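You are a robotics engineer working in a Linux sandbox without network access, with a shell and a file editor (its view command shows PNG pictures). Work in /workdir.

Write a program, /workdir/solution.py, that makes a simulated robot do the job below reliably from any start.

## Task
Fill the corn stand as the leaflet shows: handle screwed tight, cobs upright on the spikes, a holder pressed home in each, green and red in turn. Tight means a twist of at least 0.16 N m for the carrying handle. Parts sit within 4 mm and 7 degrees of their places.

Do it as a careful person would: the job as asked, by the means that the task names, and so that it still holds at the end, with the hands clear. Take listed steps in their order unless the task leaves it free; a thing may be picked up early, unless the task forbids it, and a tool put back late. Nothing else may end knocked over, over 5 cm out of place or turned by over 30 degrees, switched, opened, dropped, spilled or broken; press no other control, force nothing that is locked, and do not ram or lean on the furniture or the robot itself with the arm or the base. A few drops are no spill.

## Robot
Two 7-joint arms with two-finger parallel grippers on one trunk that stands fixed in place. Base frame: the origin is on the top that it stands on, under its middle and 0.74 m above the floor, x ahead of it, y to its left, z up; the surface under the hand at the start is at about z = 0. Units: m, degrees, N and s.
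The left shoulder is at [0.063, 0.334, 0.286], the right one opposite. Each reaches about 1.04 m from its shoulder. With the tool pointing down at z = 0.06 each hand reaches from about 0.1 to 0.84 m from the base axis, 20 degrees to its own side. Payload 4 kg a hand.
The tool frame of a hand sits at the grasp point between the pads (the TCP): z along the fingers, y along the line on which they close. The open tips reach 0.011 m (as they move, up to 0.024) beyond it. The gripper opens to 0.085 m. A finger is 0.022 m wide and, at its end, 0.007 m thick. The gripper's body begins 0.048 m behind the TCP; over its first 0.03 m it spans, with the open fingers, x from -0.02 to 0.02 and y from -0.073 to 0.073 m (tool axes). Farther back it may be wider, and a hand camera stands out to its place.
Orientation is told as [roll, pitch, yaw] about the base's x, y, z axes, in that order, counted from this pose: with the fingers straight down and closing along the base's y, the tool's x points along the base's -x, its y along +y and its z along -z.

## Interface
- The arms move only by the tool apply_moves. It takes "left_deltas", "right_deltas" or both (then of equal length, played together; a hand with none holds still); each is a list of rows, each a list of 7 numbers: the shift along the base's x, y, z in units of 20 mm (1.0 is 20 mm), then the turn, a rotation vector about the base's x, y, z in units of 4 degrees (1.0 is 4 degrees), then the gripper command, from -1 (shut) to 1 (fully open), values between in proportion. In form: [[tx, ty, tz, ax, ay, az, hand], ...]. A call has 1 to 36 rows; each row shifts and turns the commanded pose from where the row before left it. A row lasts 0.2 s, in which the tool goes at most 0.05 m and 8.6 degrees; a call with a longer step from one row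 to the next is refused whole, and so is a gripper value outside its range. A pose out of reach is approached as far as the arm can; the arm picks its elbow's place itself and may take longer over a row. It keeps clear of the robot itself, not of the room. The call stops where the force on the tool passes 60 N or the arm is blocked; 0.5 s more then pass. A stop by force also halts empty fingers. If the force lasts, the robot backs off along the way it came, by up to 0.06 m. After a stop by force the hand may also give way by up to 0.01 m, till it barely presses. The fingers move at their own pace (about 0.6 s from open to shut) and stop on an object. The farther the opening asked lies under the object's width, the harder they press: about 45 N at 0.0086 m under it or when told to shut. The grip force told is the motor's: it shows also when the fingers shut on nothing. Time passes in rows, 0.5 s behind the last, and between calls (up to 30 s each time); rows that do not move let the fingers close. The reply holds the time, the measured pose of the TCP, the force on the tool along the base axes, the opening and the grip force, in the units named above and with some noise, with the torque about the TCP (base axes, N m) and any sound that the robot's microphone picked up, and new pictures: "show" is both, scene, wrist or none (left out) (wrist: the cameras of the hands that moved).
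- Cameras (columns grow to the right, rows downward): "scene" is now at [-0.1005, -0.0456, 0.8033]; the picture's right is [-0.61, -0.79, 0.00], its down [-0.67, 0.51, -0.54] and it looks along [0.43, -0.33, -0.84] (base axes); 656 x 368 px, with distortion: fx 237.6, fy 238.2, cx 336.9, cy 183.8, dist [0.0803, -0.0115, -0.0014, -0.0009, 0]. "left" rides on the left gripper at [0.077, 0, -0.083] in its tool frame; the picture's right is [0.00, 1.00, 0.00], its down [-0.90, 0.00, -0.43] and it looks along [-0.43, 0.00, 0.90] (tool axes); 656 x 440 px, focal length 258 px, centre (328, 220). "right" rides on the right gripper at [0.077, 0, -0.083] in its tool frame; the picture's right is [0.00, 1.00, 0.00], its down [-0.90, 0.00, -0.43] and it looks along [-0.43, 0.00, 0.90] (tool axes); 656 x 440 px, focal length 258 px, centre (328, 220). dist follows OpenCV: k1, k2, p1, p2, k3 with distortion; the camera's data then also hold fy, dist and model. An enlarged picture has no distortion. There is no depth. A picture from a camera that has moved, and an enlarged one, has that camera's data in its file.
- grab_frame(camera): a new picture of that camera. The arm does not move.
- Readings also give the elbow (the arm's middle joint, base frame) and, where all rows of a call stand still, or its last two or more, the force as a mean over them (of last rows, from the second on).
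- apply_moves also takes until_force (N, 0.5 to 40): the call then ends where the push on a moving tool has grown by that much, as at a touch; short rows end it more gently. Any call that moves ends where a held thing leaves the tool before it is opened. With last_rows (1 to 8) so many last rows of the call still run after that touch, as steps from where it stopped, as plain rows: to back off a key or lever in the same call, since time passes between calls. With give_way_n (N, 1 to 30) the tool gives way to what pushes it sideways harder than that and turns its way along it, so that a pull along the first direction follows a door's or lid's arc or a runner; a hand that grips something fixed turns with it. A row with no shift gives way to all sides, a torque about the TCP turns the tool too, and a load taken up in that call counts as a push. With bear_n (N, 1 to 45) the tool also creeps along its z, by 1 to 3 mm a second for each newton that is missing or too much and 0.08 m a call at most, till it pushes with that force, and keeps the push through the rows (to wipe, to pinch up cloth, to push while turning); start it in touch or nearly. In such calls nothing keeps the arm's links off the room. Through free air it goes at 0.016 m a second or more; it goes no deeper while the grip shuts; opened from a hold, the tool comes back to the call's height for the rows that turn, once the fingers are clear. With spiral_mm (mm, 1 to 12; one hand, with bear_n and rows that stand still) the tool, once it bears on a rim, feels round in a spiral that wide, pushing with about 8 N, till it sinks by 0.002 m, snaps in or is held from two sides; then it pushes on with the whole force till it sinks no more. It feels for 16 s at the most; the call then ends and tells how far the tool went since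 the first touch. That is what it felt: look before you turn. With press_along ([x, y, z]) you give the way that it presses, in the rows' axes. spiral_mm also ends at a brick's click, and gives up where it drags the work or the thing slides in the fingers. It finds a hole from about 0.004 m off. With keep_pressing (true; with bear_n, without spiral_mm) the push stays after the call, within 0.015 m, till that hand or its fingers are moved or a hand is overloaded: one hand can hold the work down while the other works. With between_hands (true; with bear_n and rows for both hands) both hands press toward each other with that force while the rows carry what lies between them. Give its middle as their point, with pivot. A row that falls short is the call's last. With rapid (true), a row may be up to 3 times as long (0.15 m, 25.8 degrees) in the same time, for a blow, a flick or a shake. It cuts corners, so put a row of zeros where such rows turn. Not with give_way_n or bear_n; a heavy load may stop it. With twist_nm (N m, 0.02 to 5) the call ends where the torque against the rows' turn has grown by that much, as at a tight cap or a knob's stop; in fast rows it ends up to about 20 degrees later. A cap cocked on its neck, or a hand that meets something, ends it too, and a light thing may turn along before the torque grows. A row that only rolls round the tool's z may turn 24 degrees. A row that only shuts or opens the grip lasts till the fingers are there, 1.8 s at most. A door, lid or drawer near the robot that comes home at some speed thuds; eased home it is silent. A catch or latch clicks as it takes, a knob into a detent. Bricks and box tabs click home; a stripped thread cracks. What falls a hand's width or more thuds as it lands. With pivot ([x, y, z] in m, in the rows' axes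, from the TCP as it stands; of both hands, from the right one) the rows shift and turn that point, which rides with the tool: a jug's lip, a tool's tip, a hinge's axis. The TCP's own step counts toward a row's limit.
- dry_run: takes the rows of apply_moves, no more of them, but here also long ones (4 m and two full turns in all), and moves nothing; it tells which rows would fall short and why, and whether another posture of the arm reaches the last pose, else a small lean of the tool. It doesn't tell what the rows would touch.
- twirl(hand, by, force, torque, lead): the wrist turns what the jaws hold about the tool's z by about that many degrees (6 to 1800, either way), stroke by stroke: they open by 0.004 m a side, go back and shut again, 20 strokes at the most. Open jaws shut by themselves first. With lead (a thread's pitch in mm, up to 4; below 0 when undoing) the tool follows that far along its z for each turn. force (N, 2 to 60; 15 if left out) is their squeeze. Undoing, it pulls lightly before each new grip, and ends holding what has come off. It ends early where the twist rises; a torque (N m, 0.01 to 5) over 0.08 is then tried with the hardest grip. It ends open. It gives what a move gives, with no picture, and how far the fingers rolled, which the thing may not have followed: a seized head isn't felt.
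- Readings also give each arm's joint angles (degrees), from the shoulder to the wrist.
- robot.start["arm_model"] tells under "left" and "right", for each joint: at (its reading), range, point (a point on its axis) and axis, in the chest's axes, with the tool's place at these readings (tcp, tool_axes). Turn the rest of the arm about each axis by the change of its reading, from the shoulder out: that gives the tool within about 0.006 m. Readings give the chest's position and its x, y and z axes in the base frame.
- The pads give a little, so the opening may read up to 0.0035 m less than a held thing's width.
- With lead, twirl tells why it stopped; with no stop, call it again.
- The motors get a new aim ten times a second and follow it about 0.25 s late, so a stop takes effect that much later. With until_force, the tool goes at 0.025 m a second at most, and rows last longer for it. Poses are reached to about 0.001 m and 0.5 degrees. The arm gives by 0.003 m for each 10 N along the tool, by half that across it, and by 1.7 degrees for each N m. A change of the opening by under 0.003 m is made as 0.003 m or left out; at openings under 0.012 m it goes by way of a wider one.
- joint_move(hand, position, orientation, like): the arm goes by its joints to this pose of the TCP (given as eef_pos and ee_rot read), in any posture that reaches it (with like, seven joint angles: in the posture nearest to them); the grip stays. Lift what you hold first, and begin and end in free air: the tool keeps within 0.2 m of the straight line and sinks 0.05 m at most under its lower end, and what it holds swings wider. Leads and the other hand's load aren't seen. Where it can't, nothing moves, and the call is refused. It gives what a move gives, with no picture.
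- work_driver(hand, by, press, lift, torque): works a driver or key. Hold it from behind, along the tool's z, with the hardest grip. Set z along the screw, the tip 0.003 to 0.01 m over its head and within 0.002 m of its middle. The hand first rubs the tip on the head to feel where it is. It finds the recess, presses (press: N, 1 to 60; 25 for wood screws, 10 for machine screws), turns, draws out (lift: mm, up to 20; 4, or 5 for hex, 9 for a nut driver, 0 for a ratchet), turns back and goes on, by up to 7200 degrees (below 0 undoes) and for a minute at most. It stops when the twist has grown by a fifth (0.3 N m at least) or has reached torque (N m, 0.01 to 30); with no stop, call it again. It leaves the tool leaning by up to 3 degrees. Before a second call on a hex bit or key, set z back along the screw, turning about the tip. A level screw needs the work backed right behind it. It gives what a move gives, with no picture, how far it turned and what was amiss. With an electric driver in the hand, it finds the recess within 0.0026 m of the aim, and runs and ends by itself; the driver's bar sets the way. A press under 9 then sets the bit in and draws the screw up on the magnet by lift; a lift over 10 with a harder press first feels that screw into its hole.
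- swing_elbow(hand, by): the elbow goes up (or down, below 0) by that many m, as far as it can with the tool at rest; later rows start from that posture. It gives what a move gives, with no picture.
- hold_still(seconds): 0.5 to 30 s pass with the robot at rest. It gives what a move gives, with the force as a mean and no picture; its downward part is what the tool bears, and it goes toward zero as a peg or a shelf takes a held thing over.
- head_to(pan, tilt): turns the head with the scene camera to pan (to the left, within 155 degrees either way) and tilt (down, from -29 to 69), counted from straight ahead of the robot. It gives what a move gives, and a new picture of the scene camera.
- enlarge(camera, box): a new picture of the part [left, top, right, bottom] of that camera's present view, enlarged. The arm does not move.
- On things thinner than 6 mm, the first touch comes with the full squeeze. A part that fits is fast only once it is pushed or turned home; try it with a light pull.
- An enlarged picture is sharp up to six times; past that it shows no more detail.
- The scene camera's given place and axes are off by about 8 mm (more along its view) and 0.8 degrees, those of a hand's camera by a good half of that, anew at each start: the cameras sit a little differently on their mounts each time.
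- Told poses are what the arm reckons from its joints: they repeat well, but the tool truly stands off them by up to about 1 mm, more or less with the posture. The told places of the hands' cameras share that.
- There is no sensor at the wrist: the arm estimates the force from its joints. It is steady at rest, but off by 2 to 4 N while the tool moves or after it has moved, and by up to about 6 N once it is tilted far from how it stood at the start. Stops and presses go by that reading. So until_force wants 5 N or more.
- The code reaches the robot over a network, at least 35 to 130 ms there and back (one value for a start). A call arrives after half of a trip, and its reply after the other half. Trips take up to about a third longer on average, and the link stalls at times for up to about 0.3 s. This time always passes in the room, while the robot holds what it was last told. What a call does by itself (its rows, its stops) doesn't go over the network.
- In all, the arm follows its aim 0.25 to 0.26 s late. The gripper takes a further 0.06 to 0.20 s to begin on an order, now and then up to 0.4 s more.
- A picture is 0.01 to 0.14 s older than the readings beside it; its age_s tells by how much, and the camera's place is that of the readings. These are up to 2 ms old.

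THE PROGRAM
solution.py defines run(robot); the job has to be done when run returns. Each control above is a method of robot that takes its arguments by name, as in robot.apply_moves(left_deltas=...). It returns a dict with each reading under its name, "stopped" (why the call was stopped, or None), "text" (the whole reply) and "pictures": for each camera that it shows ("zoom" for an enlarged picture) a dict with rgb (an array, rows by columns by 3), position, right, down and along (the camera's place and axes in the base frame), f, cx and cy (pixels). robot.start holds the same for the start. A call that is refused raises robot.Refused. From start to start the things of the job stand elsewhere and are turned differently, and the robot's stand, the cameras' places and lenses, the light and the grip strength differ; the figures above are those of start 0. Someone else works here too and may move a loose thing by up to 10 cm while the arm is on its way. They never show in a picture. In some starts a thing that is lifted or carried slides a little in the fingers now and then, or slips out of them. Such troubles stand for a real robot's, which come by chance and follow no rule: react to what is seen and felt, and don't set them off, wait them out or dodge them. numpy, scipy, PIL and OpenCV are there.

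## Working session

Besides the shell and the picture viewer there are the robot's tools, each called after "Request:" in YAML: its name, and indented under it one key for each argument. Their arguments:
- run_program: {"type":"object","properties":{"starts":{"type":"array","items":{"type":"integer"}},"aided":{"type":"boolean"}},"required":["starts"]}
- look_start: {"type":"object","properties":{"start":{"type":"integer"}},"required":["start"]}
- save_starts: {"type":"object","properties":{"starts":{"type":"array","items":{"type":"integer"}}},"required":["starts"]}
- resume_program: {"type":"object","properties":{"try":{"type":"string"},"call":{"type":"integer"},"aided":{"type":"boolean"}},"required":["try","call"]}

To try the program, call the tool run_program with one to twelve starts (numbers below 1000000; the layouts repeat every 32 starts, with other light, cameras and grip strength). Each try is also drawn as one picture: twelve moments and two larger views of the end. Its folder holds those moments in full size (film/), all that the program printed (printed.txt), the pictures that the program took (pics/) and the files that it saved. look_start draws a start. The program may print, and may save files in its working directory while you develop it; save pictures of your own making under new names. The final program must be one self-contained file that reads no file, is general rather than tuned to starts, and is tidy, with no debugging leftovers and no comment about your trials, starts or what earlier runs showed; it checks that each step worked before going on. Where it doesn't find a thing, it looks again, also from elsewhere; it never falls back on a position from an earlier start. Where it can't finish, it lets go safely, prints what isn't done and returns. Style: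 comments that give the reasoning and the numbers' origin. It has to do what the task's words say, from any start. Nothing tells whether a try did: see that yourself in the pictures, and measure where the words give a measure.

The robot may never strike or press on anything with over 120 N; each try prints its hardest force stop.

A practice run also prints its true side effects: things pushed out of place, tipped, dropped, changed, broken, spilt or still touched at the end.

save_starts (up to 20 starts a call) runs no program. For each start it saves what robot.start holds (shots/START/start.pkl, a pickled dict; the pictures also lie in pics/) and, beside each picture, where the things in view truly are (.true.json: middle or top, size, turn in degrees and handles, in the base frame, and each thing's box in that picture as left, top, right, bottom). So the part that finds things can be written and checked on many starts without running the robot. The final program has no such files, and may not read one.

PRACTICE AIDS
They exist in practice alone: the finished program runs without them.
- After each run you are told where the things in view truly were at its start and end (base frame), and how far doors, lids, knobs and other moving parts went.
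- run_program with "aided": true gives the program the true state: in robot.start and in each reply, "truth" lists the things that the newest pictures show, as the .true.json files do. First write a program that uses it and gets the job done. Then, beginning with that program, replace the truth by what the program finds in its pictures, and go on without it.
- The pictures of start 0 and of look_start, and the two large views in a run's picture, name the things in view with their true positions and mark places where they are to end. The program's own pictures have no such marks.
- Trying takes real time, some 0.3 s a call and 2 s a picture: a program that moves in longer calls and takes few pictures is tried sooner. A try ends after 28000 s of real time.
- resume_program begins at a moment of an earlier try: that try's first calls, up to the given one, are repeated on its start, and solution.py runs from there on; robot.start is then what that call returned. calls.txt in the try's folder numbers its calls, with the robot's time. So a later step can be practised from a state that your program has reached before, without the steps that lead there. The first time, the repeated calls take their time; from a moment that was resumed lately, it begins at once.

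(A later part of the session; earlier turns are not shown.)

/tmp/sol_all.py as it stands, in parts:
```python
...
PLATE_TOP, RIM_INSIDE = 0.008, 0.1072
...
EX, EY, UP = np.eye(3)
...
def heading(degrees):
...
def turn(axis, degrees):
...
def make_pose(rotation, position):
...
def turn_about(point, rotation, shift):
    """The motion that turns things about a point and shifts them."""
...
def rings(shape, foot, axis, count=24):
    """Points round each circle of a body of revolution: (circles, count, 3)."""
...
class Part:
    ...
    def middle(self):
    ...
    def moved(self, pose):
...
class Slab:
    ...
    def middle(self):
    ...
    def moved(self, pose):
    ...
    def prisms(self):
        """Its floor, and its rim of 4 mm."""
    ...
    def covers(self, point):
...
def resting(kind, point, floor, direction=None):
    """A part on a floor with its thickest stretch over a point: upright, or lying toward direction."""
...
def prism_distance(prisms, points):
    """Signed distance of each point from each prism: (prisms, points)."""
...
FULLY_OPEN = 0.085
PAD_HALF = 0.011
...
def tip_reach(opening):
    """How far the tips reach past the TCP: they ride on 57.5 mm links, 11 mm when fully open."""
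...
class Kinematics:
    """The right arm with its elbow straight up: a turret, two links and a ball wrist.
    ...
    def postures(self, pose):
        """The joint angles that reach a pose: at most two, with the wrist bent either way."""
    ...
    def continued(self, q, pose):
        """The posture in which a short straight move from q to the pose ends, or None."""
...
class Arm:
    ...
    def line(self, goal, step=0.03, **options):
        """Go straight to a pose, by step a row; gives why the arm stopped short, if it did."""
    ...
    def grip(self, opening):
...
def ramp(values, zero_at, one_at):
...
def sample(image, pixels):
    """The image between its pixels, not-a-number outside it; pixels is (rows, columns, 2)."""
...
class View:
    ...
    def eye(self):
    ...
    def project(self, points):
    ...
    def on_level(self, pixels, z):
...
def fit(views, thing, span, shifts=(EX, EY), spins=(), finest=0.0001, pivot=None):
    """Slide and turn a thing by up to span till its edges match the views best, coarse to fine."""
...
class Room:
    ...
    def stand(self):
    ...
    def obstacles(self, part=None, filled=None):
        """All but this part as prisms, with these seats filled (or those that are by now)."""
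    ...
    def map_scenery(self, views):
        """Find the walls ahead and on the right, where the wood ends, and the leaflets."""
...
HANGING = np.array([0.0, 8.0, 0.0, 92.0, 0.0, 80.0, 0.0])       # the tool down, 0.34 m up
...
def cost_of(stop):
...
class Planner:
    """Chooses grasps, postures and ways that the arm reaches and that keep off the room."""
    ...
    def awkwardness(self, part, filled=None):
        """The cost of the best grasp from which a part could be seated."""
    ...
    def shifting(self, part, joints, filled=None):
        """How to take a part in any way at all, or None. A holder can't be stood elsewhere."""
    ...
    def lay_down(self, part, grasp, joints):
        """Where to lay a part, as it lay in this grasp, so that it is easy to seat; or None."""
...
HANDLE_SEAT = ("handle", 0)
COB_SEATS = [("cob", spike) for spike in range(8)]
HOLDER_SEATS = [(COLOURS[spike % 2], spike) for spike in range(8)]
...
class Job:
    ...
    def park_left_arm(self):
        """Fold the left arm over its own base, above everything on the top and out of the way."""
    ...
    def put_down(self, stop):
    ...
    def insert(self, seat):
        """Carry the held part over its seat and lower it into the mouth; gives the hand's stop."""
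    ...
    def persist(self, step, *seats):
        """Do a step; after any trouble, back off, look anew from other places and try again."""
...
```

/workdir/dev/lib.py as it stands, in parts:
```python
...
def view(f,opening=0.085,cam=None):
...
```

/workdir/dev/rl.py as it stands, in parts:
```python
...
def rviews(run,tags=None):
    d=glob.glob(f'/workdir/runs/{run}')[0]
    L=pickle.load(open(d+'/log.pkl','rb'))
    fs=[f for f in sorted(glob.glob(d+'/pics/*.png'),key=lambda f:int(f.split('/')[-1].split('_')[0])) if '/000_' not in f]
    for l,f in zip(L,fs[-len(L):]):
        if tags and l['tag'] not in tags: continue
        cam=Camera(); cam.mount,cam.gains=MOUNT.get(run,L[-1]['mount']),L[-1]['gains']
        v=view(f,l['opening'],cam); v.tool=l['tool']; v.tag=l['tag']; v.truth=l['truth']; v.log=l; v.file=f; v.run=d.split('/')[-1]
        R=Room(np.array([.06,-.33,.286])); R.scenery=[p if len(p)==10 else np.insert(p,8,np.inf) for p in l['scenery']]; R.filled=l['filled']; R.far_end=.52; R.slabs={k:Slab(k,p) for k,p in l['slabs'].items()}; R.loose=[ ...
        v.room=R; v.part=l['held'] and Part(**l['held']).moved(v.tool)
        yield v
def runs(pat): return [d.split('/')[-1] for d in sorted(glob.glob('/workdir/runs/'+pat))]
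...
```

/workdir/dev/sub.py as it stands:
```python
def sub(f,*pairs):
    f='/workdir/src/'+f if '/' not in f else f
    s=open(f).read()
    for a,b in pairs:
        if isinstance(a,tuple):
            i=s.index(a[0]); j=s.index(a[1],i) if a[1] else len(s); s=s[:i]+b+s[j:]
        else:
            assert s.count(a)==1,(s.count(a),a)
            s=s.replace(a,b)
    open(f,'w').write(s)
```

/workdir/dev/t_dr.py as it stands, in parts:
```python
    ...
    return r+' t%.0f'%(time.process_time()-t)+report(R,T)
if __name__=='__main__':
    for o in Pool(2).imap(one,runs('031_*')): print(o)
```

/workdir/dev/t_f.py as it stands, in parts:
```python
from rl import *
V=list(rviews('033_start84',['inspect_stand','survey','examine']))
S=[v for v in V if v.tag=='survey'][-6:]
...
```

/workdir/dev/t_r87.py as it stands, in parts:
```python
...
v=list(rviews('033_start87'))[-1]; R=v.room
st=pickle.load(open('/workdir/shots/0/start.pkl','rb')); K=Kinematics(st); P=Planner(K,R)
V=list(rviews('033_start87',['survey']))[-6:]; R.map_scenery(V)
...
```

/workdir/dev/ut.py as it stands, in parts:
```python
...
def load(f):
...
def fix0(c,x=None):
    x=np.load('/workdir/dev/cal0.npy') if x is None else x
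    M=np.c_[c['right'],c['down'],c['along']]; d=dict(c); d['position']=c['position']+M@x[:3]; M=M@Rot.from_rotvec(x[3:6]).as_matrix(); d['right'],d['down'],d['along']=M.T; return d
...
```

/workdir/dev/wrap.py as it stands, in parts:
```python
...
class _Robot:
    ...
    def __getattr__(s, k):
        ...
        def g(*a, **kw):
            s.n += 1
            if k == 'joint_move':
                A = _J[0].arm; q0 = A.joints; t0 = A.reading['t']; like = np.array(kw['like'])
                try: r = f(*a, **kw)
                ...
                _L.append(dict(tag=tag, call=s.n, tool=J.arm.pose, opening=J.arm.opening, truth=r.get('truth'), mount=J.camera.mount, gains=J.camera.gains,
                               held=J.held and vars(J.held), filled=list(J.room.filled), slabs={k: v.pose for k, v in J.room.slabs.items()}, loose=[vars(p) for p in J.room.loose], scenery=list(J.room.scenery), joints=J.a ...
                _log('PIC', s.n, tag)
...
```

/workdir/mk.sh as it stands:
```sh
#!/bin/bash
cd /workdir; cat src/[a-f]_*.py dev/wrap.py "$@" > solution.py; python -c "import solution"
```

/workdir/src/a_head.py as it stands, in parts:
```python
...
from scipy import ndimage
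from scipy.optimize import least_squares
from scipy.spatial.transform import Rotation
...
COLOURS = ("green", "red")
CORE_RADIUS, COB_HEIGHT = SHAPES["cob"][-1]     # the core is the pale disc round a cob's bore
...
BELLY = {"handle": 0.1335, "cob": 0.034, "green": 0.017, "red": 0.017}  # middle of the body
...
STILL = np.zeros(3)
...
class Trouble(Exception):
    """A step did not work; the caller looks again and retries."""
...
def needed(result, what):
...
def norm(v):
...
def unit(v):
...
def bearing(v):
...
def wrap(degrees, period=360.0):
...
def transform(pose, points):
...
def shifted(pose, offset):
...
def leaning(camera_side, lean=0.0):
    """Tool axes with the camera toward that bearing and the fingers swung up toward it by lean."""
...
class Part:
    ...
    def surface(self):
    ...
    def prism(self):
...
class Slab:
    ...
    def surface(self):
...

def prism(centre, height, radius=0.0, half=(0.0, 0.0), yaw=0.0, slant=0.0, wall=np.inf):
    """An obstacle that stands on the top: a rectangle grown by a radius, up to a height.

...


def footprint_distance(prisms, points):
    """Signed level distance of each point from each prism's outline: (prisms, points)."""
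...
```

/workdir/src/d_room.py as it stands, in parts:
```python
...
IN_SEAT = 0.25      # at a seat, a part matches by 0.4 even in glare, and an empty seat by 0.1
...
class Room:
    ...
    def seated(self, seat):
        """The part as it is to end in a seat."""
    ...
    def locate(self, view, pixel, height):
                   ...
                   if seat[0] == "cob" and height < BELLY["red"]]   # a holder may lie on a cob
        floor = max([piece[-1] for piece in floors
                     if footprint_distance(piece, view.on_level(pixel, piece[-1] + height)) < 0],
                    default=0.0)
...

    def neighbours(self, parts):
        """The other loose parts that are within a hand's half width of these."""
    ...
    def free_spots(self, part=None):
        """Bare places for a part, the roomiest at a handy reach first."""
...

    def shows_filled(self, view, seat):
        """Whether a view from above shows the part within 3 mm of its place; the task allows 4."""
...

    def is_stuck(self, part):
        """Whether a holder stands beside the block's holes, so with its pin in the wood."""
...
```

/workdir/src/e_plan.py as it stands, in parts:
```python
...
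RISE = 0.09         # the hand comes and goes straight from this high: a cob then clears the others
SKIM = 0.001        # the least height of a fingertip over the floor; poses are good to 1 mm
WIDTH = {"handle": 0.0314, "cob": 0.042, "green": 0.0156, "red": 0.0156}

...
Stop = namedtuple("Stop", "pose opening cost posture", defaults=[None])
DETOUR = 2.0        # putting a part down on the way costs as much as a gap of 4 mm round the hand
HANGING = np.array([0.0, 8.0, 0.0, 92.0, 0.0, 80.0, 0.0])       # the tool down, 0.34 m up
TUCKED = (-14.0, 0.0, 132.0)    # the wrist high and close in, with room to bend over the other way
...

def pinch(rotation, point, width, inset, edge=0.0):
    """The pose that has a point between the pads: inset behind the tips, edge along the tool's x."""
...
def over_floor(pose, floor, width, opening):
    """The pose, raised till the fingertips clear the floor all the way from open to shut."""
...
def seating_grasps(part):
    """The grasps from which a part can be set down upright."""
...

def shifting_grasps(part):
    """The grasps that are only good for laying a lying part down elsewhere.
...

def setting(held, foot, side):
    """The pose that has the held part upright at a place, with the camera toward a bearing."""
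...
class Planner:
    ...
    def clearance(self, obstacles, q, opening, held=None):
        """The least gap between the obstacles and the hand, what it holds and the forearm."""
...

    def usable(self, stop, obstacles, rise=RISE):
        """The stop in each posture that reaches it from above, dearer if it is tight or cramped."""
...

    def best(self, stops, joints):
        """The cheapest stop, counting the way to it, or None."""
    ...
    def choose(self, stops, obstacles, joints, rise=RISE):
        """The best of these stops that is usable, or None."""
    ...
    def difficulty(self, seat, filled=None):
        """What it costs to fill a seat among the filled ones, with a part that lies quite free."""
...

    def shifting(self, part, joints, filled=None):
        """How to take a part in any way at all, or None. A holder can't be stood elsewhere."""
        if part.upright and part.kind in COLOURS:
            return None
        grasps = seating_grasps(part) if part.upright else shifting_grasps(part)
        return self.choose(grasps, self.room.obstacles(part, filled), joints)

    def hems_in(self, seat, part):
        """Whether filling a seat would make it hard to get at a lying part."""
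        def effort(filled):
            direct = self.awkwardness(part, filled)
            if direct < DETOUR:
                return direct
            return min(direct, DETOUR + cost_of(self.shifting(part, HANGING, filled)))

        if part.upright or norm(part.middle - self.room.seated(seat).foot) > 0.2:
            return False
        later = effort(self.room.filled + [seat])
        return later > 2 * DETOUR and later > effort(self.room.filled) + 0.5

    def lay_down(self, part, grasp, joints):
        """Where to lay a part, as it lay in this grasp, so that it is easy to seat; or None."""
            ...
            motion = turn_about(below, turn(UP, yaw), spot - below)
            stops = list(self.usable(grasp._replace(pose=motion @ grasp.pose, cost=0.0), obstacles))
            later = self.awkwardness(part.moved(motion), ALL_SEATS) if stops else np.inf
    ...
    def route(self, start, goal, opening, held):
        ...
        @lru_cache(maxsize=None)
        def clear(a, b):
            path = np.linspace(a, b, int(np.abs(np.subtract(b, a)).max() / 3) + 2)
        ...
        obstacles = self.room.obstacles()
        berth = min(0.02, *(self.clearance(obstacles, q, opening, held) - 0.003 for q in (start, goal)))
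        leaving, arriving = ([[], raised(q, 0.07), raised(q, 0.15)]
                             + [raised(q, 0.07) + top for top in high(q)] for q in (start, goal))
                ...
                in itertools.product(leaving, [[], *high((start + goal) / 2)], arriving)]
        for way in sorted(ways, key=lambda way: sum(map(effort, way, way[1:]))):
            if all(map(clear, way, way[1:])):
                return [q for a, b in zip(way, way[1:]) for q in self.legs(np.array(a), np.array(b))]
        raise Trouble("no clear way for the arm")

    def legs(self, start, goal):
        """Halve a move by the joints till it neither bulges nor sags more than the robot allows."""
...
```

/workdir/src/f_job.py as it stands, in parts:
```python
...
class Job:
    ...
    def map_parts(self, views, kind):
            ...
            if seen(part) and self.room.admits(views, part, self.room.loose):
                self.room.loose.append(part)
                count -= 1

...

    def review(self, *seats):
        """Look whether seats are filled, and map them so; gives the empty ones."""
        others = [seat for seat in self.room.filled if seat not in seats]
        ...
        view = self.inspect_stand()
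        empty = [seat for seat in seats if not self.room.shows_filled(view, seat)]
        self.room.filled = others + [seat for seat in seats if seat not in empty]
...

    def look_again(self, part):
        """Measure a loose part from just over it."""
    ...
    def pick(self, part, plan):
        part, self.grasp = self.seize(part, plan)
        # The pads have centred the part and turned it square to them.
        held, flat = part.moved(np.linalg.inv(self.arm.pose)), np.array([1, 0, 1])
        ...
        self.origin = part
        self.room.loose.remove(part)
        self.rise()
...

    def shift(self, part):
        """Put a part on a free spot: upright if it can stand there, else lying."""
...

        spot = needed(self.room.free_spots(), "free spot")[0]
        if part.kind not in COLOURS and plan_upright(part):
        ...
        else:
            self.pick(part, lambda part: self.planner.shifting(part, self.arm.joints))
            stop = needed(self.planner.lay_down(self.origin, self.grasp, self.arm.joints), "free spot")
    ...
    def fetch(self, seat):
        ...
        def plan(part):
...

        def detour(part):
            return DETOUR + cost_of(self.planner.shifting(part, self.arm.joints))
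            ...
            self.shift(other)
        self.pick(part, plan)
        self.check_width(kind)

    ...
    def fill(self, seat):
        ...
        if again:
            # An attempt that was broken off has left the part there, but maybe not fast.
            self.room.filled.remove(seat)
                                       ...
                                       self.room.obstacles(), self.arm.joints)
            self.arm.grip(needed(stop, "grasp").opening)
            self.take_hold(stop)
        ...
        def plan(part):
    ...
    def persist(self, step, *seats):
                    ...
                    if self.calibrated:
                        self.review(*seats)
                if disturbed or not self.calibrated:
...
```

```bash
cd /workdir/dev && cat > t_cov.py <<'E'
from rl import *
from collections import defaultdict
st=pickle.load(open('/workdir/shots/0/start.pkl','rb')); K=Kinematics(st)
def cases():
    rng=np.random.default_rng(0); out=[]
    for run in ('033_start84','033_start92','032_start73','032_start78'):
        V=list(rviews(run,['survey','look_again']))[:8]; R=V[-1].room; R.shoulder=K.shoulder; R.map_scenery(V[:6]); R.loose=[]
        for kind,n in (('handle',14),('cob',22),('red',22)):
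          c=0
          while c<n:
            k=rng.integers(0,8)
            R.filled={'handle':[],'cob':[HANDLE_SEAT]+[('cob',s) for s in [4,3,5,2,6,1,0,7][:k]],'red':[HANDLE_SEAT]+COB_SEATS+[HOLDER_SEATS[s] for s in [1,0,6,2,7,3,4,5][:k]]}[kind]
            O=R.obstacles(); pt=R.stand.middle+np.array([rng.normal(0,.1),rng.normal(0,.2),0]); 
            floor=max([s.prisms()[0][-1] for s in R.slabs.values() if s.covers(pt)],default=0)
            d=rng.uniform(0,360); p=resting(kind,pt,floor,d)
            def pen(p):
                sh=np.array(p.shape); lv=np.linspace(0,sh[-1,1],30); P=np.vstack([rings(zip(np.interp(lv,sh[:,1],sh[:,0]),lv),p.foot,p.axis,16).reshape(-1,3),p.nose]); D=prism_distance(O,P).min(1); return D.min()<-.0007,D.argmin()
            if pen(p)[0]: continue
            hit=-1
            for i in range(int(rng.uniform(0,300))):
                q=p.moved(make_pose(np.eye(3),.001*heading(d+90))); b,j=pen(q)
                if b:
                    hit=j
                    # swing round the contact for a while
                    for m in range(int(rng.uniform(0,60))):
                        qs=[p.moved(turn_about(e,turn(UP,s),0*UP)) for e,s in ((p.nose,1),(p.top,-1))]; qs=[q for q in qs if not pen(q)[0]]
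                        if qs: p=qs[0]
                    break
                p=q
            if p.middle[0]<-.06 or p.middle[1]>.0 or (hit<0 and floor!=PLATE_TOP): continue
            name='plate' if floor==PLATE_TOP else ['col','col','col','wall','wall','leaf','leaf'][hit] if hit<7 else 'furn'
            out.append((replace_room(R),p,name)); c+=1
    return out
import copy
def replace_room(R): r=copy.copy(R); r.filled=list(R.filled); return r
if not os.path.exists('/tmp/cov.pkl'): pickle.dump(cases(),open('/tmp/cov.pkl','wb'))
C=pickle.load(open('/tmp/cov.pkl','rb'))
def ev(i):
    R,p,name=C[i]; R.loose=[p]; P=Planner(K,R); t=time.time(); s=P.shifting(p,HANGING); t=time.time()-t
    return min(cost_of(s),P.awkwardness(p)),t
if __name__=='__main__':
    from multiprocessing import Pool
    res=Pool(2).map(ev,range(len(C)),4); D=defaultdict(list)
    for i,((R,p,name),(c,t)) in enumerate(zip(C,res)): D[p.kind,name].append((c,i))
    for k in sorted(D): print(k,len(D[k]),'dear',sum(7<c<99 for c,i in D[k]),'none',[i for c,i in D[k] if c>99])
    print('time',np.mean([r[1] for r in res]),max(r[1] for r in res))
E
OMP_NUM_THREADS=1 python t_cov.py
```

```text
('cob', 'col') 2 dear 1 none []
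('cob', 'furn') 67 dear 3 none [20, 142, 194, 203]
('cob', 'leaf') 13 dear 1 none []
('cob', 'plate') 1 dear 0 none []
('cob', 'wall') 5 dear 1 none [149, 195, 209]
('handle', 'col') 1 dear 0 none [125]
('handle', 'furn') 36 dear 0 none [0, 1, 4, 6, 13, 60, 63, 70, 116, 119, 120, 177, 180, 182, 184]
('handle', 'leaf') 5 dear 0 none [10, 129]
('handle', 'plate') 11 dear 0 none [64, 69, 126, 175, 181]
('handle', 'wall') 3 dear 0 none [174]
('red', 'col') 1 dear 0 none [224]
('red', 'furn') 67 dear 28 none [37, 39, 48, 56, 98, 112, 156, 157, 168, 222, 225, 231]
('red', 'leaf') 11 dear 2 none [95, 213, 223, 228]
('red', 'plate') 6 dear 0 none [43, 97, 164, 166, 173, 210]
('red', 'wall') 3 dear 0 none [103, 155]
time 0.3337039865296462 1.6259429454803467
```

```bash
cd /workdir/dev && cat > t_f.py <<'E'
from rl import *
ims=[]
for run in runs('032_*')+runs('031_*')[:4]:
    V=list(itertools.islice(rviews(run,['survey','look_again']),7)); R=V[-1].room; S=V[:6]; w=R.scenery[4][1]+1
    G=np.moveaxis(np.mgrid[-0.1:0.7:.002, -.04:.04:.001, 0:1], 0, -1)[:, :, 0]+[0,w,0]
    with np.errstate(all='ignore'):
        import warnings; warnings.simplefilter('ignore')
        im=np.nanmedian([sample(v.colour,v.project(G)) for v in S[2:]],0)
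    im=np.uint8(np.clip(np.nan_to_num(im*130/np.nanmedian(im)),0,255)); im[::6,40]=(0,255,255); im[:,-1]=0; ims.append(im); print(run[9:],'%.3f'%w,'%.1f'%np.degrees(np.arctan2(R.scenery[5][3],R.scenery[5][2])),end=' | ')
cv2.imwrite('/tmp/a.png',np.hstack(ims)[...,::-1])
E
python t_f.py
```

```text
67 -1.132 0.6 | 68 -0.937 0.2 | 73 -1.138 0.3 | 74 -1.129 0.0 | 75 -1.147 -0.1 | 76 -0.937 0.0 | 77 -1.141 0.5 | 78 -1.138 0.9 | 79 -0.934 -0.1 | 80 -0.934 0.7 | 81 -0.937 0.1 | 82 -0.937 -1.3 | 1008 -0.940 0.7 | 1011 -0.940 -1.4 | 1017 -1.144 1.1 | 1022 -0.937 -0.3 | 
```

View /tmp/a.png

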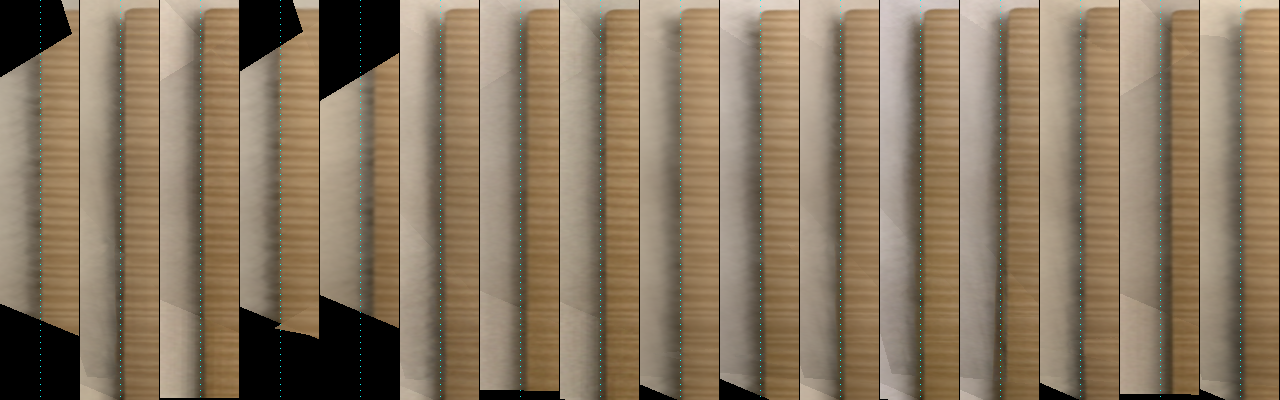

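```bash
cd /workdir && cp -r src dev/src_bak_b && cd dev && cat > /tmp/e.py <<'E'
import sys; sys.path.insert(0,'/workdir/dev')
from sub import sub
sub('a_head.py',("from scipy.optimize import least_squares","from scipy.optimize import differential_evolution, least_squares"))
sub('e_plan.py',
(('def shifting_grasps','def setting'),'''def shifting_grasp(part, skew, lean, roll=0.0, along=0.0, edge=0.0, inset=0.012):
    """A grasp that is only good for laying a lying part down elsewhere.

    The hand is turned by skew from closing across it. Its pads take it at its belly, or up to an
    end of its body (along, -1 to 1); turned nearly along it, they take it end to end.
    """
    side = bearing(part.axis) + skew
    rotation = turn(heading(side), roll) @ leaning(side, lean)
    radii, heights = np.transpose(part.shape)
    if abs(wrap(skew, 180)) > 50 and part.kind != "handle":
        touched, width = np.array([part.nose, part.top]), norm(part.top - part.nose) - 0.004
    else:
        height = np.interp(along, (-1, 0, 1), (0.008, BELLY[part.kind], heights[-1] - 0.008))
        touched, width = (part.foot + height * part.axis)[None], 2 * np.interp(height, heights, radii)
    centre = touched.mean(axis=0)
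    # The jaws have to clear as much of the part as they come down beside.
    points = np.vstack([*part.surface(), part.points()]) - centre
    across = points[np.abs(points @ heading(side)) < 0.025] @ rotation[:, 1]
    opening = min(np.ptp(across) + 0.007, FULLY_OPEN)
    pose = pinch(rotation, centre + rotation[:, 1] * (across.max() + across.min()) / 2, width,
                 inset, edge)
    pose = over_floor(pose, part.lowest, width, opening)
    x, _, z = transform(np.linalg.inv(pose), touched).T
    # How far inside the pads' outline they touch it. A cob's broad ends are hard to miss.
    bite = min(PAD_HALF - np.abs(x).max(), tip_reach(width) - z.max())
    bite += CORE_RADIUS * (part.kind == "cob" and len(touched) > 1)
    cost = (abs(lean) / 30 + abs(roll) / 8 + abs(along) + min(100 * (np.ptp(across) - width), 3)
            + 4 * ramp(bite, 0.007, 0.002) ** 2)
    return Stop(pose, opening, cost + barred(bite - 0.002))


'''),
('''def pinch(''','''def barred(margin):
    """The cost that rules out a stop whose margin is used up; its slope leads a search back."""
    return BARRED - 1000 * margin if margin < 0 else 0.0


def pinch('''),
('''HANGING = np''','''BARRED = 30.0       # more than any usable stop costs
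HANGING = np'''),
(('    def usable','    def best'),'''    def priced(self, stop, obstacles, rise=RISE):
        """The stop in each posture that reaches it from above, dearer if it is tight or cramped."""
        for q in self.kinematics.postures(stop.pose):
            above = self.kinematics.continued(q, shifted(stop.pose, rise * UP))
            # With the wrist nearly straight, the tool can't follow a line.
            if above is None or min(abs(q[5]), abs(above[5])) < 10 or q[5] * above[5] < 0:
                continue
            gap = min(self.clearance(obstacles, at, stop.opening) for at in (q, above))
            spare = np.min([(at - self.kinematics.low, self.kinematics.high - at) for at in (q, above)])
            cost = stop.cost + 6 * ramp(gap, 0.010, 0.0) ** 2 + ramp(spare, 10, 0)
            yield stop._replace(cost=cost + barred(gap - 0.0005), posture=above)

    def usable(self, stop, obstacles, rise=RISE):
        return [way for way in self.priced(stop, obstacles, rise) if way.cost < BARRED]

'''),
(('    def shifting(','    def hems_in'),'''    def shifting(self, part, joints, filled=None):
        """How to take a part in any way at all, or None. A holder can't be stood elsewhere."""
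        def price(values):
            return min(map(cost_of, self.priced(shifting_grasp(part, *values), obstacles)), default=999)

        obstacles = self.room.obstacles(part, filled)
        if part.upright:
            return self.choose(seating_grasps(part) * (part.kind not in COLOURS), obstacles, joints)
        grasps = [shifting_grasp(part, skew, lean) for skew in (0, 180) for lean in range(-45, 46, 15)]
        if cost_of(self.choose(grasps, obstacles, joints)) > 4:
            # Wedged against something, it leaves the hand only a few narrow ways. Seek them out.
            for skew in range(0, 360, 90):
                bounds = [(skew - 50, skew + 50), (-60, 60), (-20, 20), (-1, 1), (-0.012, 0.012),
                          (0.0, 0.016)]
                search = differential_evolution(price, bounds, popsize=5, maxiter=20, polish=False,
                                                seed=self.failures)
                grasps.append(shifting_grasp(part, *search.x))
        return self.choose(grasps, obstacles, joints)

'''),
("stops = list(self.usable(grasp._replace(pose=motion @ grasp.pose, cost=0.0), obstacles))","stops = self.usable(grasp._replace(pose=motion @ grasp.pose, cost=0.0), obstacles)"),
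)
E
python /tmp/e.py; python -c "import scipy;print(scipy.__version__)"; OMP_NUM_THREADS=1 python t_cov.py
```

```text
1.16.1
('cob', 'col') 2 dear 0 none []
('cob', 'furn') 67 dear 0 none []
('cob', 'leaf') 13 dear 0 none []
('cob', 'plate') 1 dear 0 none []
('cob', 'wall') 5 dear 0 none []
('handle', 'col') 1 dear 0 none []
('handle', 'furn') 36 dear 0 none []
('handle', 'leaf') 5 dear 0 none []
('handle', 'plate') 11 dear 0 none []
('handle', 'wall') 3 dear 0 none []
('red', 'col') 1 dear 1 none []
('red', 'furn') 67 dear 11 none [56, 98]
('red', 'leaf') 11 dear 2 none []
('red', 'plate') 6 dear 0 none [43, 97, 164, 166, 173, 210]
('red', 'wall') 3 dear 0 none [103]
time 4.510425893397167 9.785400629043579
```

```bash
cd /workdir/dev && cat > t_cov2.py <<'E'
from t_cov import *
import sol_all
G={}
f=sol_all.shifting_grasp
def g(part,*v):
    s=f(part,*v); G[s.pose.tobytes()]=(v,s.cost); return s
sol_all.shifting_grasp=g
def ev(i):
    R,p,name=C[i]; R.loose=[p]; P=Planner(K,R); s=P.shifting(p,HANGING); v,c=G[s.pose.tobytes()]
    v=np.array(list(v)+[0,0,0,.012][len(v)-2:]); 
    return '%d %s %s'%(i,p.kind,name)+' skew %.0f lean %.0f roll %.0f along %.2f edge %.1f inset %.1f'%tuple(v*[1,1,1,1,1000,1000])+' op %.0f c %.1f tot %.1f'%(s.opening*1000,c,s.cost)
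from multiprocessing import Pool
print('\n'.join(Pool(2).map(ev,[20,142,194,149,195,209,125,0,1,4,10,64,69,174,224,37,39,48,112,156,157,95,213,155])))
E
OMP_NUM_THREADS=1 python t_cov2.py
```

```text
20 cob furn skew 265 lean -49 roll 0 along 0.00 edge -3.0 inset 2.1 op 78 c 2.4 tot 2.8
142 cob furn skew 180 lean 11 roll -10 along 0.15 edge -0.5 inset 5.6 op 50 c 2.1 tot 3.5
194 cob furn skew 6 lean -15 roll -1 along -0.54 edge 2.1 inset 6.8 op 54 c 1.5 tot 2.5
149 cob wall skew 93 lean 50 roll 0 along -0.03 edge 10.5 inset 2.8 op 77 c 2.3 tot 2.3
195 cob wall skew 89 lean 39 roll -0 along -0.01 edge 11.0 inset 0.1 op 76 c 1.9 tot 1.9
209 cob wall skew 91 lean 42 roll 0 along -0.02 edge 7.8 inset 4.0 op 76 c 2.0 tot 2.0
125 handle col skew 179 lean -43 roll -0 along -0.97 edge 1.4 inset 7.5 op 29 c 2.5 tot 2.5
0 handle furn skew -3 lean -35 roll 0 along -0.99 edge -1.9 inset 14.9 op 30 c 2.3 tot 2.3
1 handle furn skew -0 lean -3 roll -0 along -0.46 edge 1.0 inset 12.2 op 19 c 0.6 tot 0.6
4 handle furn skew 180 lean 0 roll -0 along -0.47 edge 3.8 inset 11.0 op 19 c 0.5 tot 0.5
10 handle leaf skew 0 lean -1 roll 0 along -0.65 edge 3.7 inset 11.5 op 19 c 0.7 tot 0.7
64 handle plate skew 182 lean -1 roll -0 along -0.38 edge 4.3 inset 6.4 op 20 c 0.6 tot 0.9
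69 handle plate skew 43 lean -2 roll 0 along 0.13 edge -2.7 inset 6.6 op 48 c 1.2 tot 1.6
174 handle wall skew 100 lean 39 roll 0 along 0.02 edge 5.2 inset 9.9 op 85 c 4.3 tot 4.3
224 red col skew 263 lean -50 roll -2 along 0.01 edge 6.2 inset 7.4 op 57 c 4.1 tot 9.5
37 red furn skew -45 lean -1 roll 15 along -0.81 edge -6.3 inset 10.8 op 42 c 5.9 tot 6.8
39 red furn skew 50 lean -3 roll -3 along -0.58 edge 4.7 inset 10.3 op 47 c 3.6 tot 5.7
48 red furn skew 8 lean 59 roll 1 along -0.77 edge 0.7 inset 9.8 op 29 c 3.7 tot 4.5
112 red furn skew -49 lean -12 roll -0 along 0.60 edge -8.4 inset 14.1 op 42 c 4.3 tot 4.8
156 red furn skew -50 lean 0 roll 0 along 1.00 edge -4.6 inset 12.9 op 42 c 3.1 tot 3.1
157 red furn skew 255 lean -2 roll -7 along -0.09 edge -0.7 inset 7.9 op 56 c 2.9 tot 6.1
95 red leaf skew 49 lean 14 roll 0 along -0.73 edge 7.5 inset 9.5 op 47 c 4.6 tot 5.2
213 red leaf skew 48 lean 11 roll 4 along -0.96 edge 7.2 inset 3.8 op 47 c 6.0 tot 6.3
155 red wall skew 131 lean 60 roll 1 along 0.80 edge -3.2 inset 6.6 op 42 c 5.3 tot 5.4
```

```bash
cd /workdir/dev && cat > /tmp/e.py <<'E'
import sys; sys.path.insert(0,'/workdir/dev')
from sub import sub
sub('e_plan.py',
(('def shifting_grasp','def setting'),'''def shifting_grasp(part, skew, lean, roll=0.0, along=0.0, edge=0.0, inset=0.012):
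    """A grasp that is only good for laying a lying part down elsewhere.

    The hand is turned by skew from closing across it. The pads take it at its belly or toward an
    end of its body (along, -1 to 1); turned nearly along it, they take it end to end.
    """
    side = bearing(part.axis) + skew
    rotation = turn(heading(side), roll) @ leaning(side, lean)
    radii, heights = np.transpose(part.shape)
    length, askew = norm(part.top - part.nose), abs(part.axis @ rotation[:, 1])
    if askew > END_TO_END:
        touched, width = np.array([part.nose, part.top]), min(length, FULLY_OPEN)
    else:
        height = np.interp(along, (-1, 0, 1), (0.008, BELLY[part.kind], heights[-1] - 0.008))
        touched = np.array([part.foot + height * part.axis])
        width = 2 * np.interp(height, heights, radii)
    centre = touched.mean(axis=0)
    # The jaws have to clear as much of the part as they come down beside.
    points = np.vstack([*part.surface(), part.points()]) - centre
    across = points[np.abs(points @ heading(side)) < 0.025] @ rotation[:, 1]
    opening = np.ptp(across) + 0.007
    if opening > FULLY_OPEN:
        return None
    centre += rotation[:, 1] * (across.max() + across.min()) / 2
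    pose = over_floor(pinch(rotation, centre, width, inset, edge), part.lowest, width, opening)
    # How far inside their outline the pads touch it. A cob's broad ends are hard to miss.
    x, _, z = transform(np.linalg.inv(pose), touched).T
    bite = min(PAD_HALF - np.abs(x).max(), tip_reach(width) - z.max())
    bite += 0.008 * (part.kind == "cob" and askew > END_TO_END)
    # Shutting jaws swing the ends of a part that lies askew to them.
    cost = (abs(lean) / 30 + abs(roll) / 8 + abs(along) + 50 * length * askew
            + 4 * ramp(bite, 0.007, 0.002) ** 2)
    return Stop(pose, opening, cost + barred(bite - 0.002))


'''),
('''WIDTH = {''','''END_TO_END = 0.75   # the sine of the skew beyond which jaws hold a part's ends instead of turning it
WIDTH = {'''),
(('    def shifting(','    def lay_down'),'''    def shifting(self, part, joints, filled=None, thorough=True):
        """How to take a part in any way at all, or None. A holder can't be stood elsewhere."""
        def price(values):
            grasp = shifting_grasp(part, *values)
            return min(map(cost_of, self.priced(grasp, obstacles) if grasp else []), default=999)

        obstacles = self.room.obstacles(part, filled)
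        if part.upright:
            return self.choose(seating_grasps(part) * (part.kind not in COLOURS), obstacles, joints)
        grasps = [shifting_grasp(part, skew, lean) for skew in (0, 180) for lean in range(-45, 46, 15)]
        if thorough and cost_of(self.choose(grasps, obstacles, joints)) > 4:
            # Wedged against something, it leaves the hand only a few narrow ways. Seek them out.
            for skew in range(0, 360, 90):
                bounds = [(skew - 50, skew + 50), (-60, 60), (-20, 20), (-1, 1), (-0.012, 0.012),
                          (0.0, 0.016)]
                search = differential_evolution(price, bounds, popsize=5, maxiter=20, polish=False,
                                                seed=self.failures)
                grasps.append(shifting_grasp(part, *search.x))
        return self.choose(filter(None, grasps), obstacles, joints)

    def hems_in(self, seat, part):
        """Whether filling a seat would make it hard to get at a lying part that can yet be taken."""
        def effort(filled):
            direct = self.awkwardness(part, filled)
            if direct < DETOUR:
                return direct
            return min(direct, DETOUR + cost_of(self.shifting(part, HANGING, filled, thorough=False)))

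        if part.upright or norm(part.middle - self.room.seated(seat).foot) > 0.2:
            return False
        later = effort(self.room.filled + [seat])
        return (later > 2 * DETOUR and later >= effort(self.room.filled) + 0.5
                and bool(self.shifting(part, HANGING)))

'''),
('''        def clear(a, b):''','''        def clear(a, b, berth):'''),
('''        berth = min(0.02, *(self.clearance(obstacles, q, opening, held) - 0.003 for q in (start, goal)))
''','''        ends = min(self.clearance(obstacles, q, opening, held) for q in (start, goal))
'''),
(('''        for way in sorted(ways''','''        raise Trouble("no clear'''),'''        ways.sort(key=lambda way: sum(map(effort, way, way[1:])))
        for berth, way in itertools.product(np.minimum((0.02, 0.004), ends - 0.003), ways):
            steps = list(zip(way, way[1:]))
            if all(clear(a, b, berth) for a, b in steps):
                return [q for a, b in steps for q in self.legs(np.array(a), np.array(b))]
'''),
)
sub('d_room.py',
('''    def neighbours(self''','''    def add(self, part):
        """Map a loose part. Walls are mapped on the near side, but can't be nearer than it is."""
        self.loose.append(part)
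        gaps = prism_distance(self.scenery, part.surface()).min(axis=1)
        self.scenery = [grown(piece, min(gap, 0.0)) for piece, gap in zip(self.scenery, gaps)]

    def neighbours(self'''),
(('    def shows_filled','    def is_stuck'),'''    def shows_filled(self, view, seat, within):
        """Whether a view from above shows a seat's part so near to its place."""
        wanted = self.seated(seat)
        found = fit([view], wanted, 0.006)
        return found.match > IN_SEAT and norm(found.foot - wanted.foot) < within

'''))
sub('a_head.py',
('''def footprint_distance''','''def grown(piece, margin):
    return piece + prism(STILL, 0.0, margin, wall=0.0) - prism(STILL, 0.0, wall=0.0)


def footprint_distance'''))
sub('f_job.py',
('''                self.room.loose.append(part)
                count''','''                self.room.add(part)
                count'''),
('''    def review(self, *seats):
        """Look whether seats are filled, and map them so; gives the empty ones."""''','''    def review(self, *seats, within=0.003):
        """Look whether seats are filled, and map them so; gives the empty ones."""'''),
("shows_filled(view, seat)]","shows_filled(view, seat, within)]"),
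("                        self.review(*seats)","                        self.review(*seats, within=0.006)   # a part that stands proud shows aside"),
(('''            # An attempt that was broken''','''            self.arm.grip(needed(stop'''),'''            # An attempt that was broken off has left the part there, but maybe 12 mm proud.
            self.room.filled.remove(seat)
            part = self.room.seated(seat).moved(shifted(np.eye(4), 0.006 * UP))
            stop = self.planner.choose(seating_grasps(part), self.room.obstacles(), self.arm.joints)
'''),
(('''        # The pads have centred''','''        self.room.loose.remove(part)'''),'''        self.origin, self.held = part, part.moved(np.linalg.inv(self.arm.pose))
        if abs(self.held.axis[1]) < END_TO_END:
            flat = np.array([1, 0, 1])      # the pads have centred it and turned it square to them
            self.held = replace(self.held, foot=self.held.foot * flat, axis=unit(self.held.axis * flat))
'''),
("needed(self.room.free_spots(), ","needed(self.room.free_spots(part), "),
(('''        def detour(part):''','''        self.pick(part, plan)
        self.check_w'''),'''        def cheapest(parts, plan):
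            return min(((cost_of(plan(part)), part) for part in parts), key=lambda pair: pair[0])

        kind, least = seat[0], self.planner.difficulty(seat)
        for shifts in range(4):
            parts = needed([part for part in self.room.loose if part.kind == kind], kind + " part")
            direct, part = cheapest(parts, plan)
            if direct <= least + DETOUR or shifts and direct < np.inf or shifts == 3:
                break
            detour, other = cheapest(parts, self.plan_shifting)
            if direct == detour == np.inf:      # all are hemmed in, so a neighbour has to go
                _, other = cheapest(needed(self.room.neighbours(parts), "grasp"), self.plan_shifting)
            elif direct <= least + DETOUR + detour:
                break
            self.shift(other)
'''),
('''    def shift(self, part):''','''    def plan_shifting(self, part):
        return self.planner.shifting(part, self.arm.joints)

    def shift(self, part):'''),
("self.pick(part, lambda part: self.planner.shifting(part, self.arm.joints))","self.pick(part, self.plan_shifting)"),
)
E
python /tmp/e.py; grep -n "STILL" ../src/*.py | wc -l; cat x_*.py | wc -l; ls x_*
```

```text
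6
102
x_drop.py
x_inj.py
x_jm.py
x_pull.py
x_res.py
x_stud.py
```

```bash
cd /workdir/dev && cat > /tmp/e.py <<'E'
import sys; sys.path.insert(0,'/workdir/dev')
from sub import sub
sub('a_head.py',
(('def prism(centre','def footprint_distance'),'''# An obstacle that stands on the top: a rectangle grown by a radius, up to a height. It leans along
# its first axis by slant for each unit of height, and is hollow behind its wall.
Prism = namedtuple("Prism", "x y cos sin half_u half_v radius slant wall height")


def prism(centre, height, radius=0.0, half=(0.0, 0.0), yaw=0.0, slant=0.0, wall=np.inf):
    return Prism(*centre[:2], *heading(yaw)[:2], *half, radius, slant, wall, height)


'''))
sub('d_room.py',
("[grown(piece, min(gap, 0.0)) for piece, gap in zip(self.scenery, gaps)]","[piece._replace(radius=piece.radius + min(gap, 0.0))\n                        for piece, gap in zip(self.scenery, gaps)]"),
('''        floor = max([piece[-1] for piece in floors
                     if footprint_distance(piece, view.on_level(pixel, piece[-1] + height)) < 0],''','''        floor = max([piece.height for piece in floors
                     if footprint_distance(piece, view.on_level(pixel, piece.height + height)) < 0],'''))
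sub('/workdir/dev/wrap.py',("scenery=list(J.room.scenery)","scenery=list(np.array(J.room.scenery))"))
for f in ('rl.py','x_res.py'): sub('/workdir/dev/'+f,("[p if len(p)==10 else np.insert(p,8,np.inf) for p in l['scenery']]","[Prism(*(p if len(p)==10 else np.insert(p,8,np.inf))) for p in l['scenery']]"))
E
python /tmp/e.py; cat > x_wedge.py <<'E'
import os
_rng=np.random.default_rng(int(os.getcwd().split('start')[-1]) if 'start' in os.getcwd() else 0)
_G={}; _sg=shifting_grasp
def shifting_grasp(part,*v):
    s=_sg(part,*v)
    if s: _G[s.pose.tobytes()]=(v,s.cost)
    return s
def _desc(s):
    v,c=_G.get(s.pose.tobytes(),((0,0),-1)); v=np.array(list(v)+[0,0,0,.012][len(v)-2:])
    return 'sk%.0f le%.0f ro%.0f al%.1f ed%.0f in%.0f'%tuple(v*[1,1,1,1,1000,1000])+' c%.1f/%.1f'%(c,s.cost)
def _wedged(J,part):
    R=J.room; O=R.obstacles(part); rng=_rng
    def pen(p):
        sh=np.array(p.shape); lv=np.linspace(0,sh[-1,1],30); P=np.vstack([rings(zip(np.interp(lv,sh[:,1],sh[:,0]),lv),p.foot,p.axis,16).reshape(-1,3),p.nose]); return prism_distance(O,P[P[:,2]>p.lowest+.003]).min()<.0015
    while True:
        pt=R.stand.middle+np.array([rng.normal(0,.1),rng.normal(-.1,.25),0]); floor=max([s.prisms()[0][-1] for s in R.slabs.values() if s.covers(pt)],default=0)
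        d=rng.uniform(0,360); p=resting(part.kind,pt,floor,d)
        if floor>.02 or pen(p): continue
        for i in range(100):
            q=p.moved(make_pose(np.eye(3),.001*heading(d+90)))
            if pen(q): break
            p=q
        for m in range(int(rng.uniform(0,60))):
            qs=[q for q in [p.moved(turn_about(e,turn(UP,s),0*UP)) for e,s in ((p.nose,1),(p.top,-1))] if not pen(q)]
            if qs: p=qs[0]
        if p.middle[0]<.05 or p.middle[1]>-.05 or p.middle[0]>.55: continue
        i=R.loose.index(part); R.loose[i]=p
        g=cost_of(J.planner.shifting(p,HANGING,thorough=False))>6 and J.planner.shifting(p,HANGING)
        R.loose[i]=part
        if g:
            def plan(cur):
                m=turn_about(p.belly,turn(UP,bearing(cur.axis)-bearing(p.axis)),cur.belly-p.belly)
                return J.planner.choose([g._replace(pose=m@g.pose,cost=0)],R.obstacles(cur),J.arm.joints)
            if plan(part): return p,g,plan
def _step(J,kind):
    R=J.room; part=min([p for p in R.loose if p.kind==kind],key=lambda p:p.upright*99+min(J.planner.awkwardness(p),50))
    if part.upright:
        spot=R.free_spots()[0]; out=bearing(spot-J.kinematics.shoulder)
        pt=part.foot+(.045 if kind=='cob' else .1335)*UP
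        J.pick(part,lambda p:J.planner.choose([Stop(pinch(leaning(s,45),pt,WIDTH[kind],.012),WIDTH[kind]+.016,0) for s in range(0,360,15)],R.obstacles(p),J.arm.joints))
        st=[]
        for s in range(0,360,15):
            l=resting(kind,spot,0.,s); rot=leaning(s,-45); st.append(Stop(make_pose(rot,l.belly+.002*UP-rot@J.held.belly),WIDTH[kind]+.016,0))
        s=J.planner.choose(st,R.obstacles(),J.arm.joints); l=J.held.moved(s.pose); J.put_down(s); part=resting(kind,l.belly,0.,bearing(l.axis)); R.loose.append(part)
    def lay(part):
        J.pick(part,J.plan_shifting); print('   took',_desc(J.grasp),'op %.1f'%(J.arm.opening*1000))
        stop=needed(J.planner.lay_down(J.origin,J.grasp,J.arm.joints),'spot'); J.put_down(stop)
        laid=J.origin.moved(stop.pose@np.linalg.inv(J.grasp.pose)); R.loose.append(resting(kind,laid.belly,0.,bearing(laid.axis))); return R.loose[-1]
    if J.planner.awkwardness(part)>3: part=lay(part)
    p,g,plan=_wedged(J,part); print('t%.0f'%J.arm.reading['t'],kind,(p.middle*1000).round(),_desc(g),end=' ')
    J.pick(part,plan); print('op %.1f'%(J.arm.opening*1000),end=''); J.put_down(g); R.add(p); lay(p)
def _work(J):
    J.park_left_arm()
    for kind in ['red','green','cob','red','green','cob','handle','red','cob','green','handle','red','handle']:
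        J.persist(lambda:_step(J,kind))
Job.work=_work
E
cd ..; ./mk.sh dev/x_wedge.py
```

```text
(no output)
```

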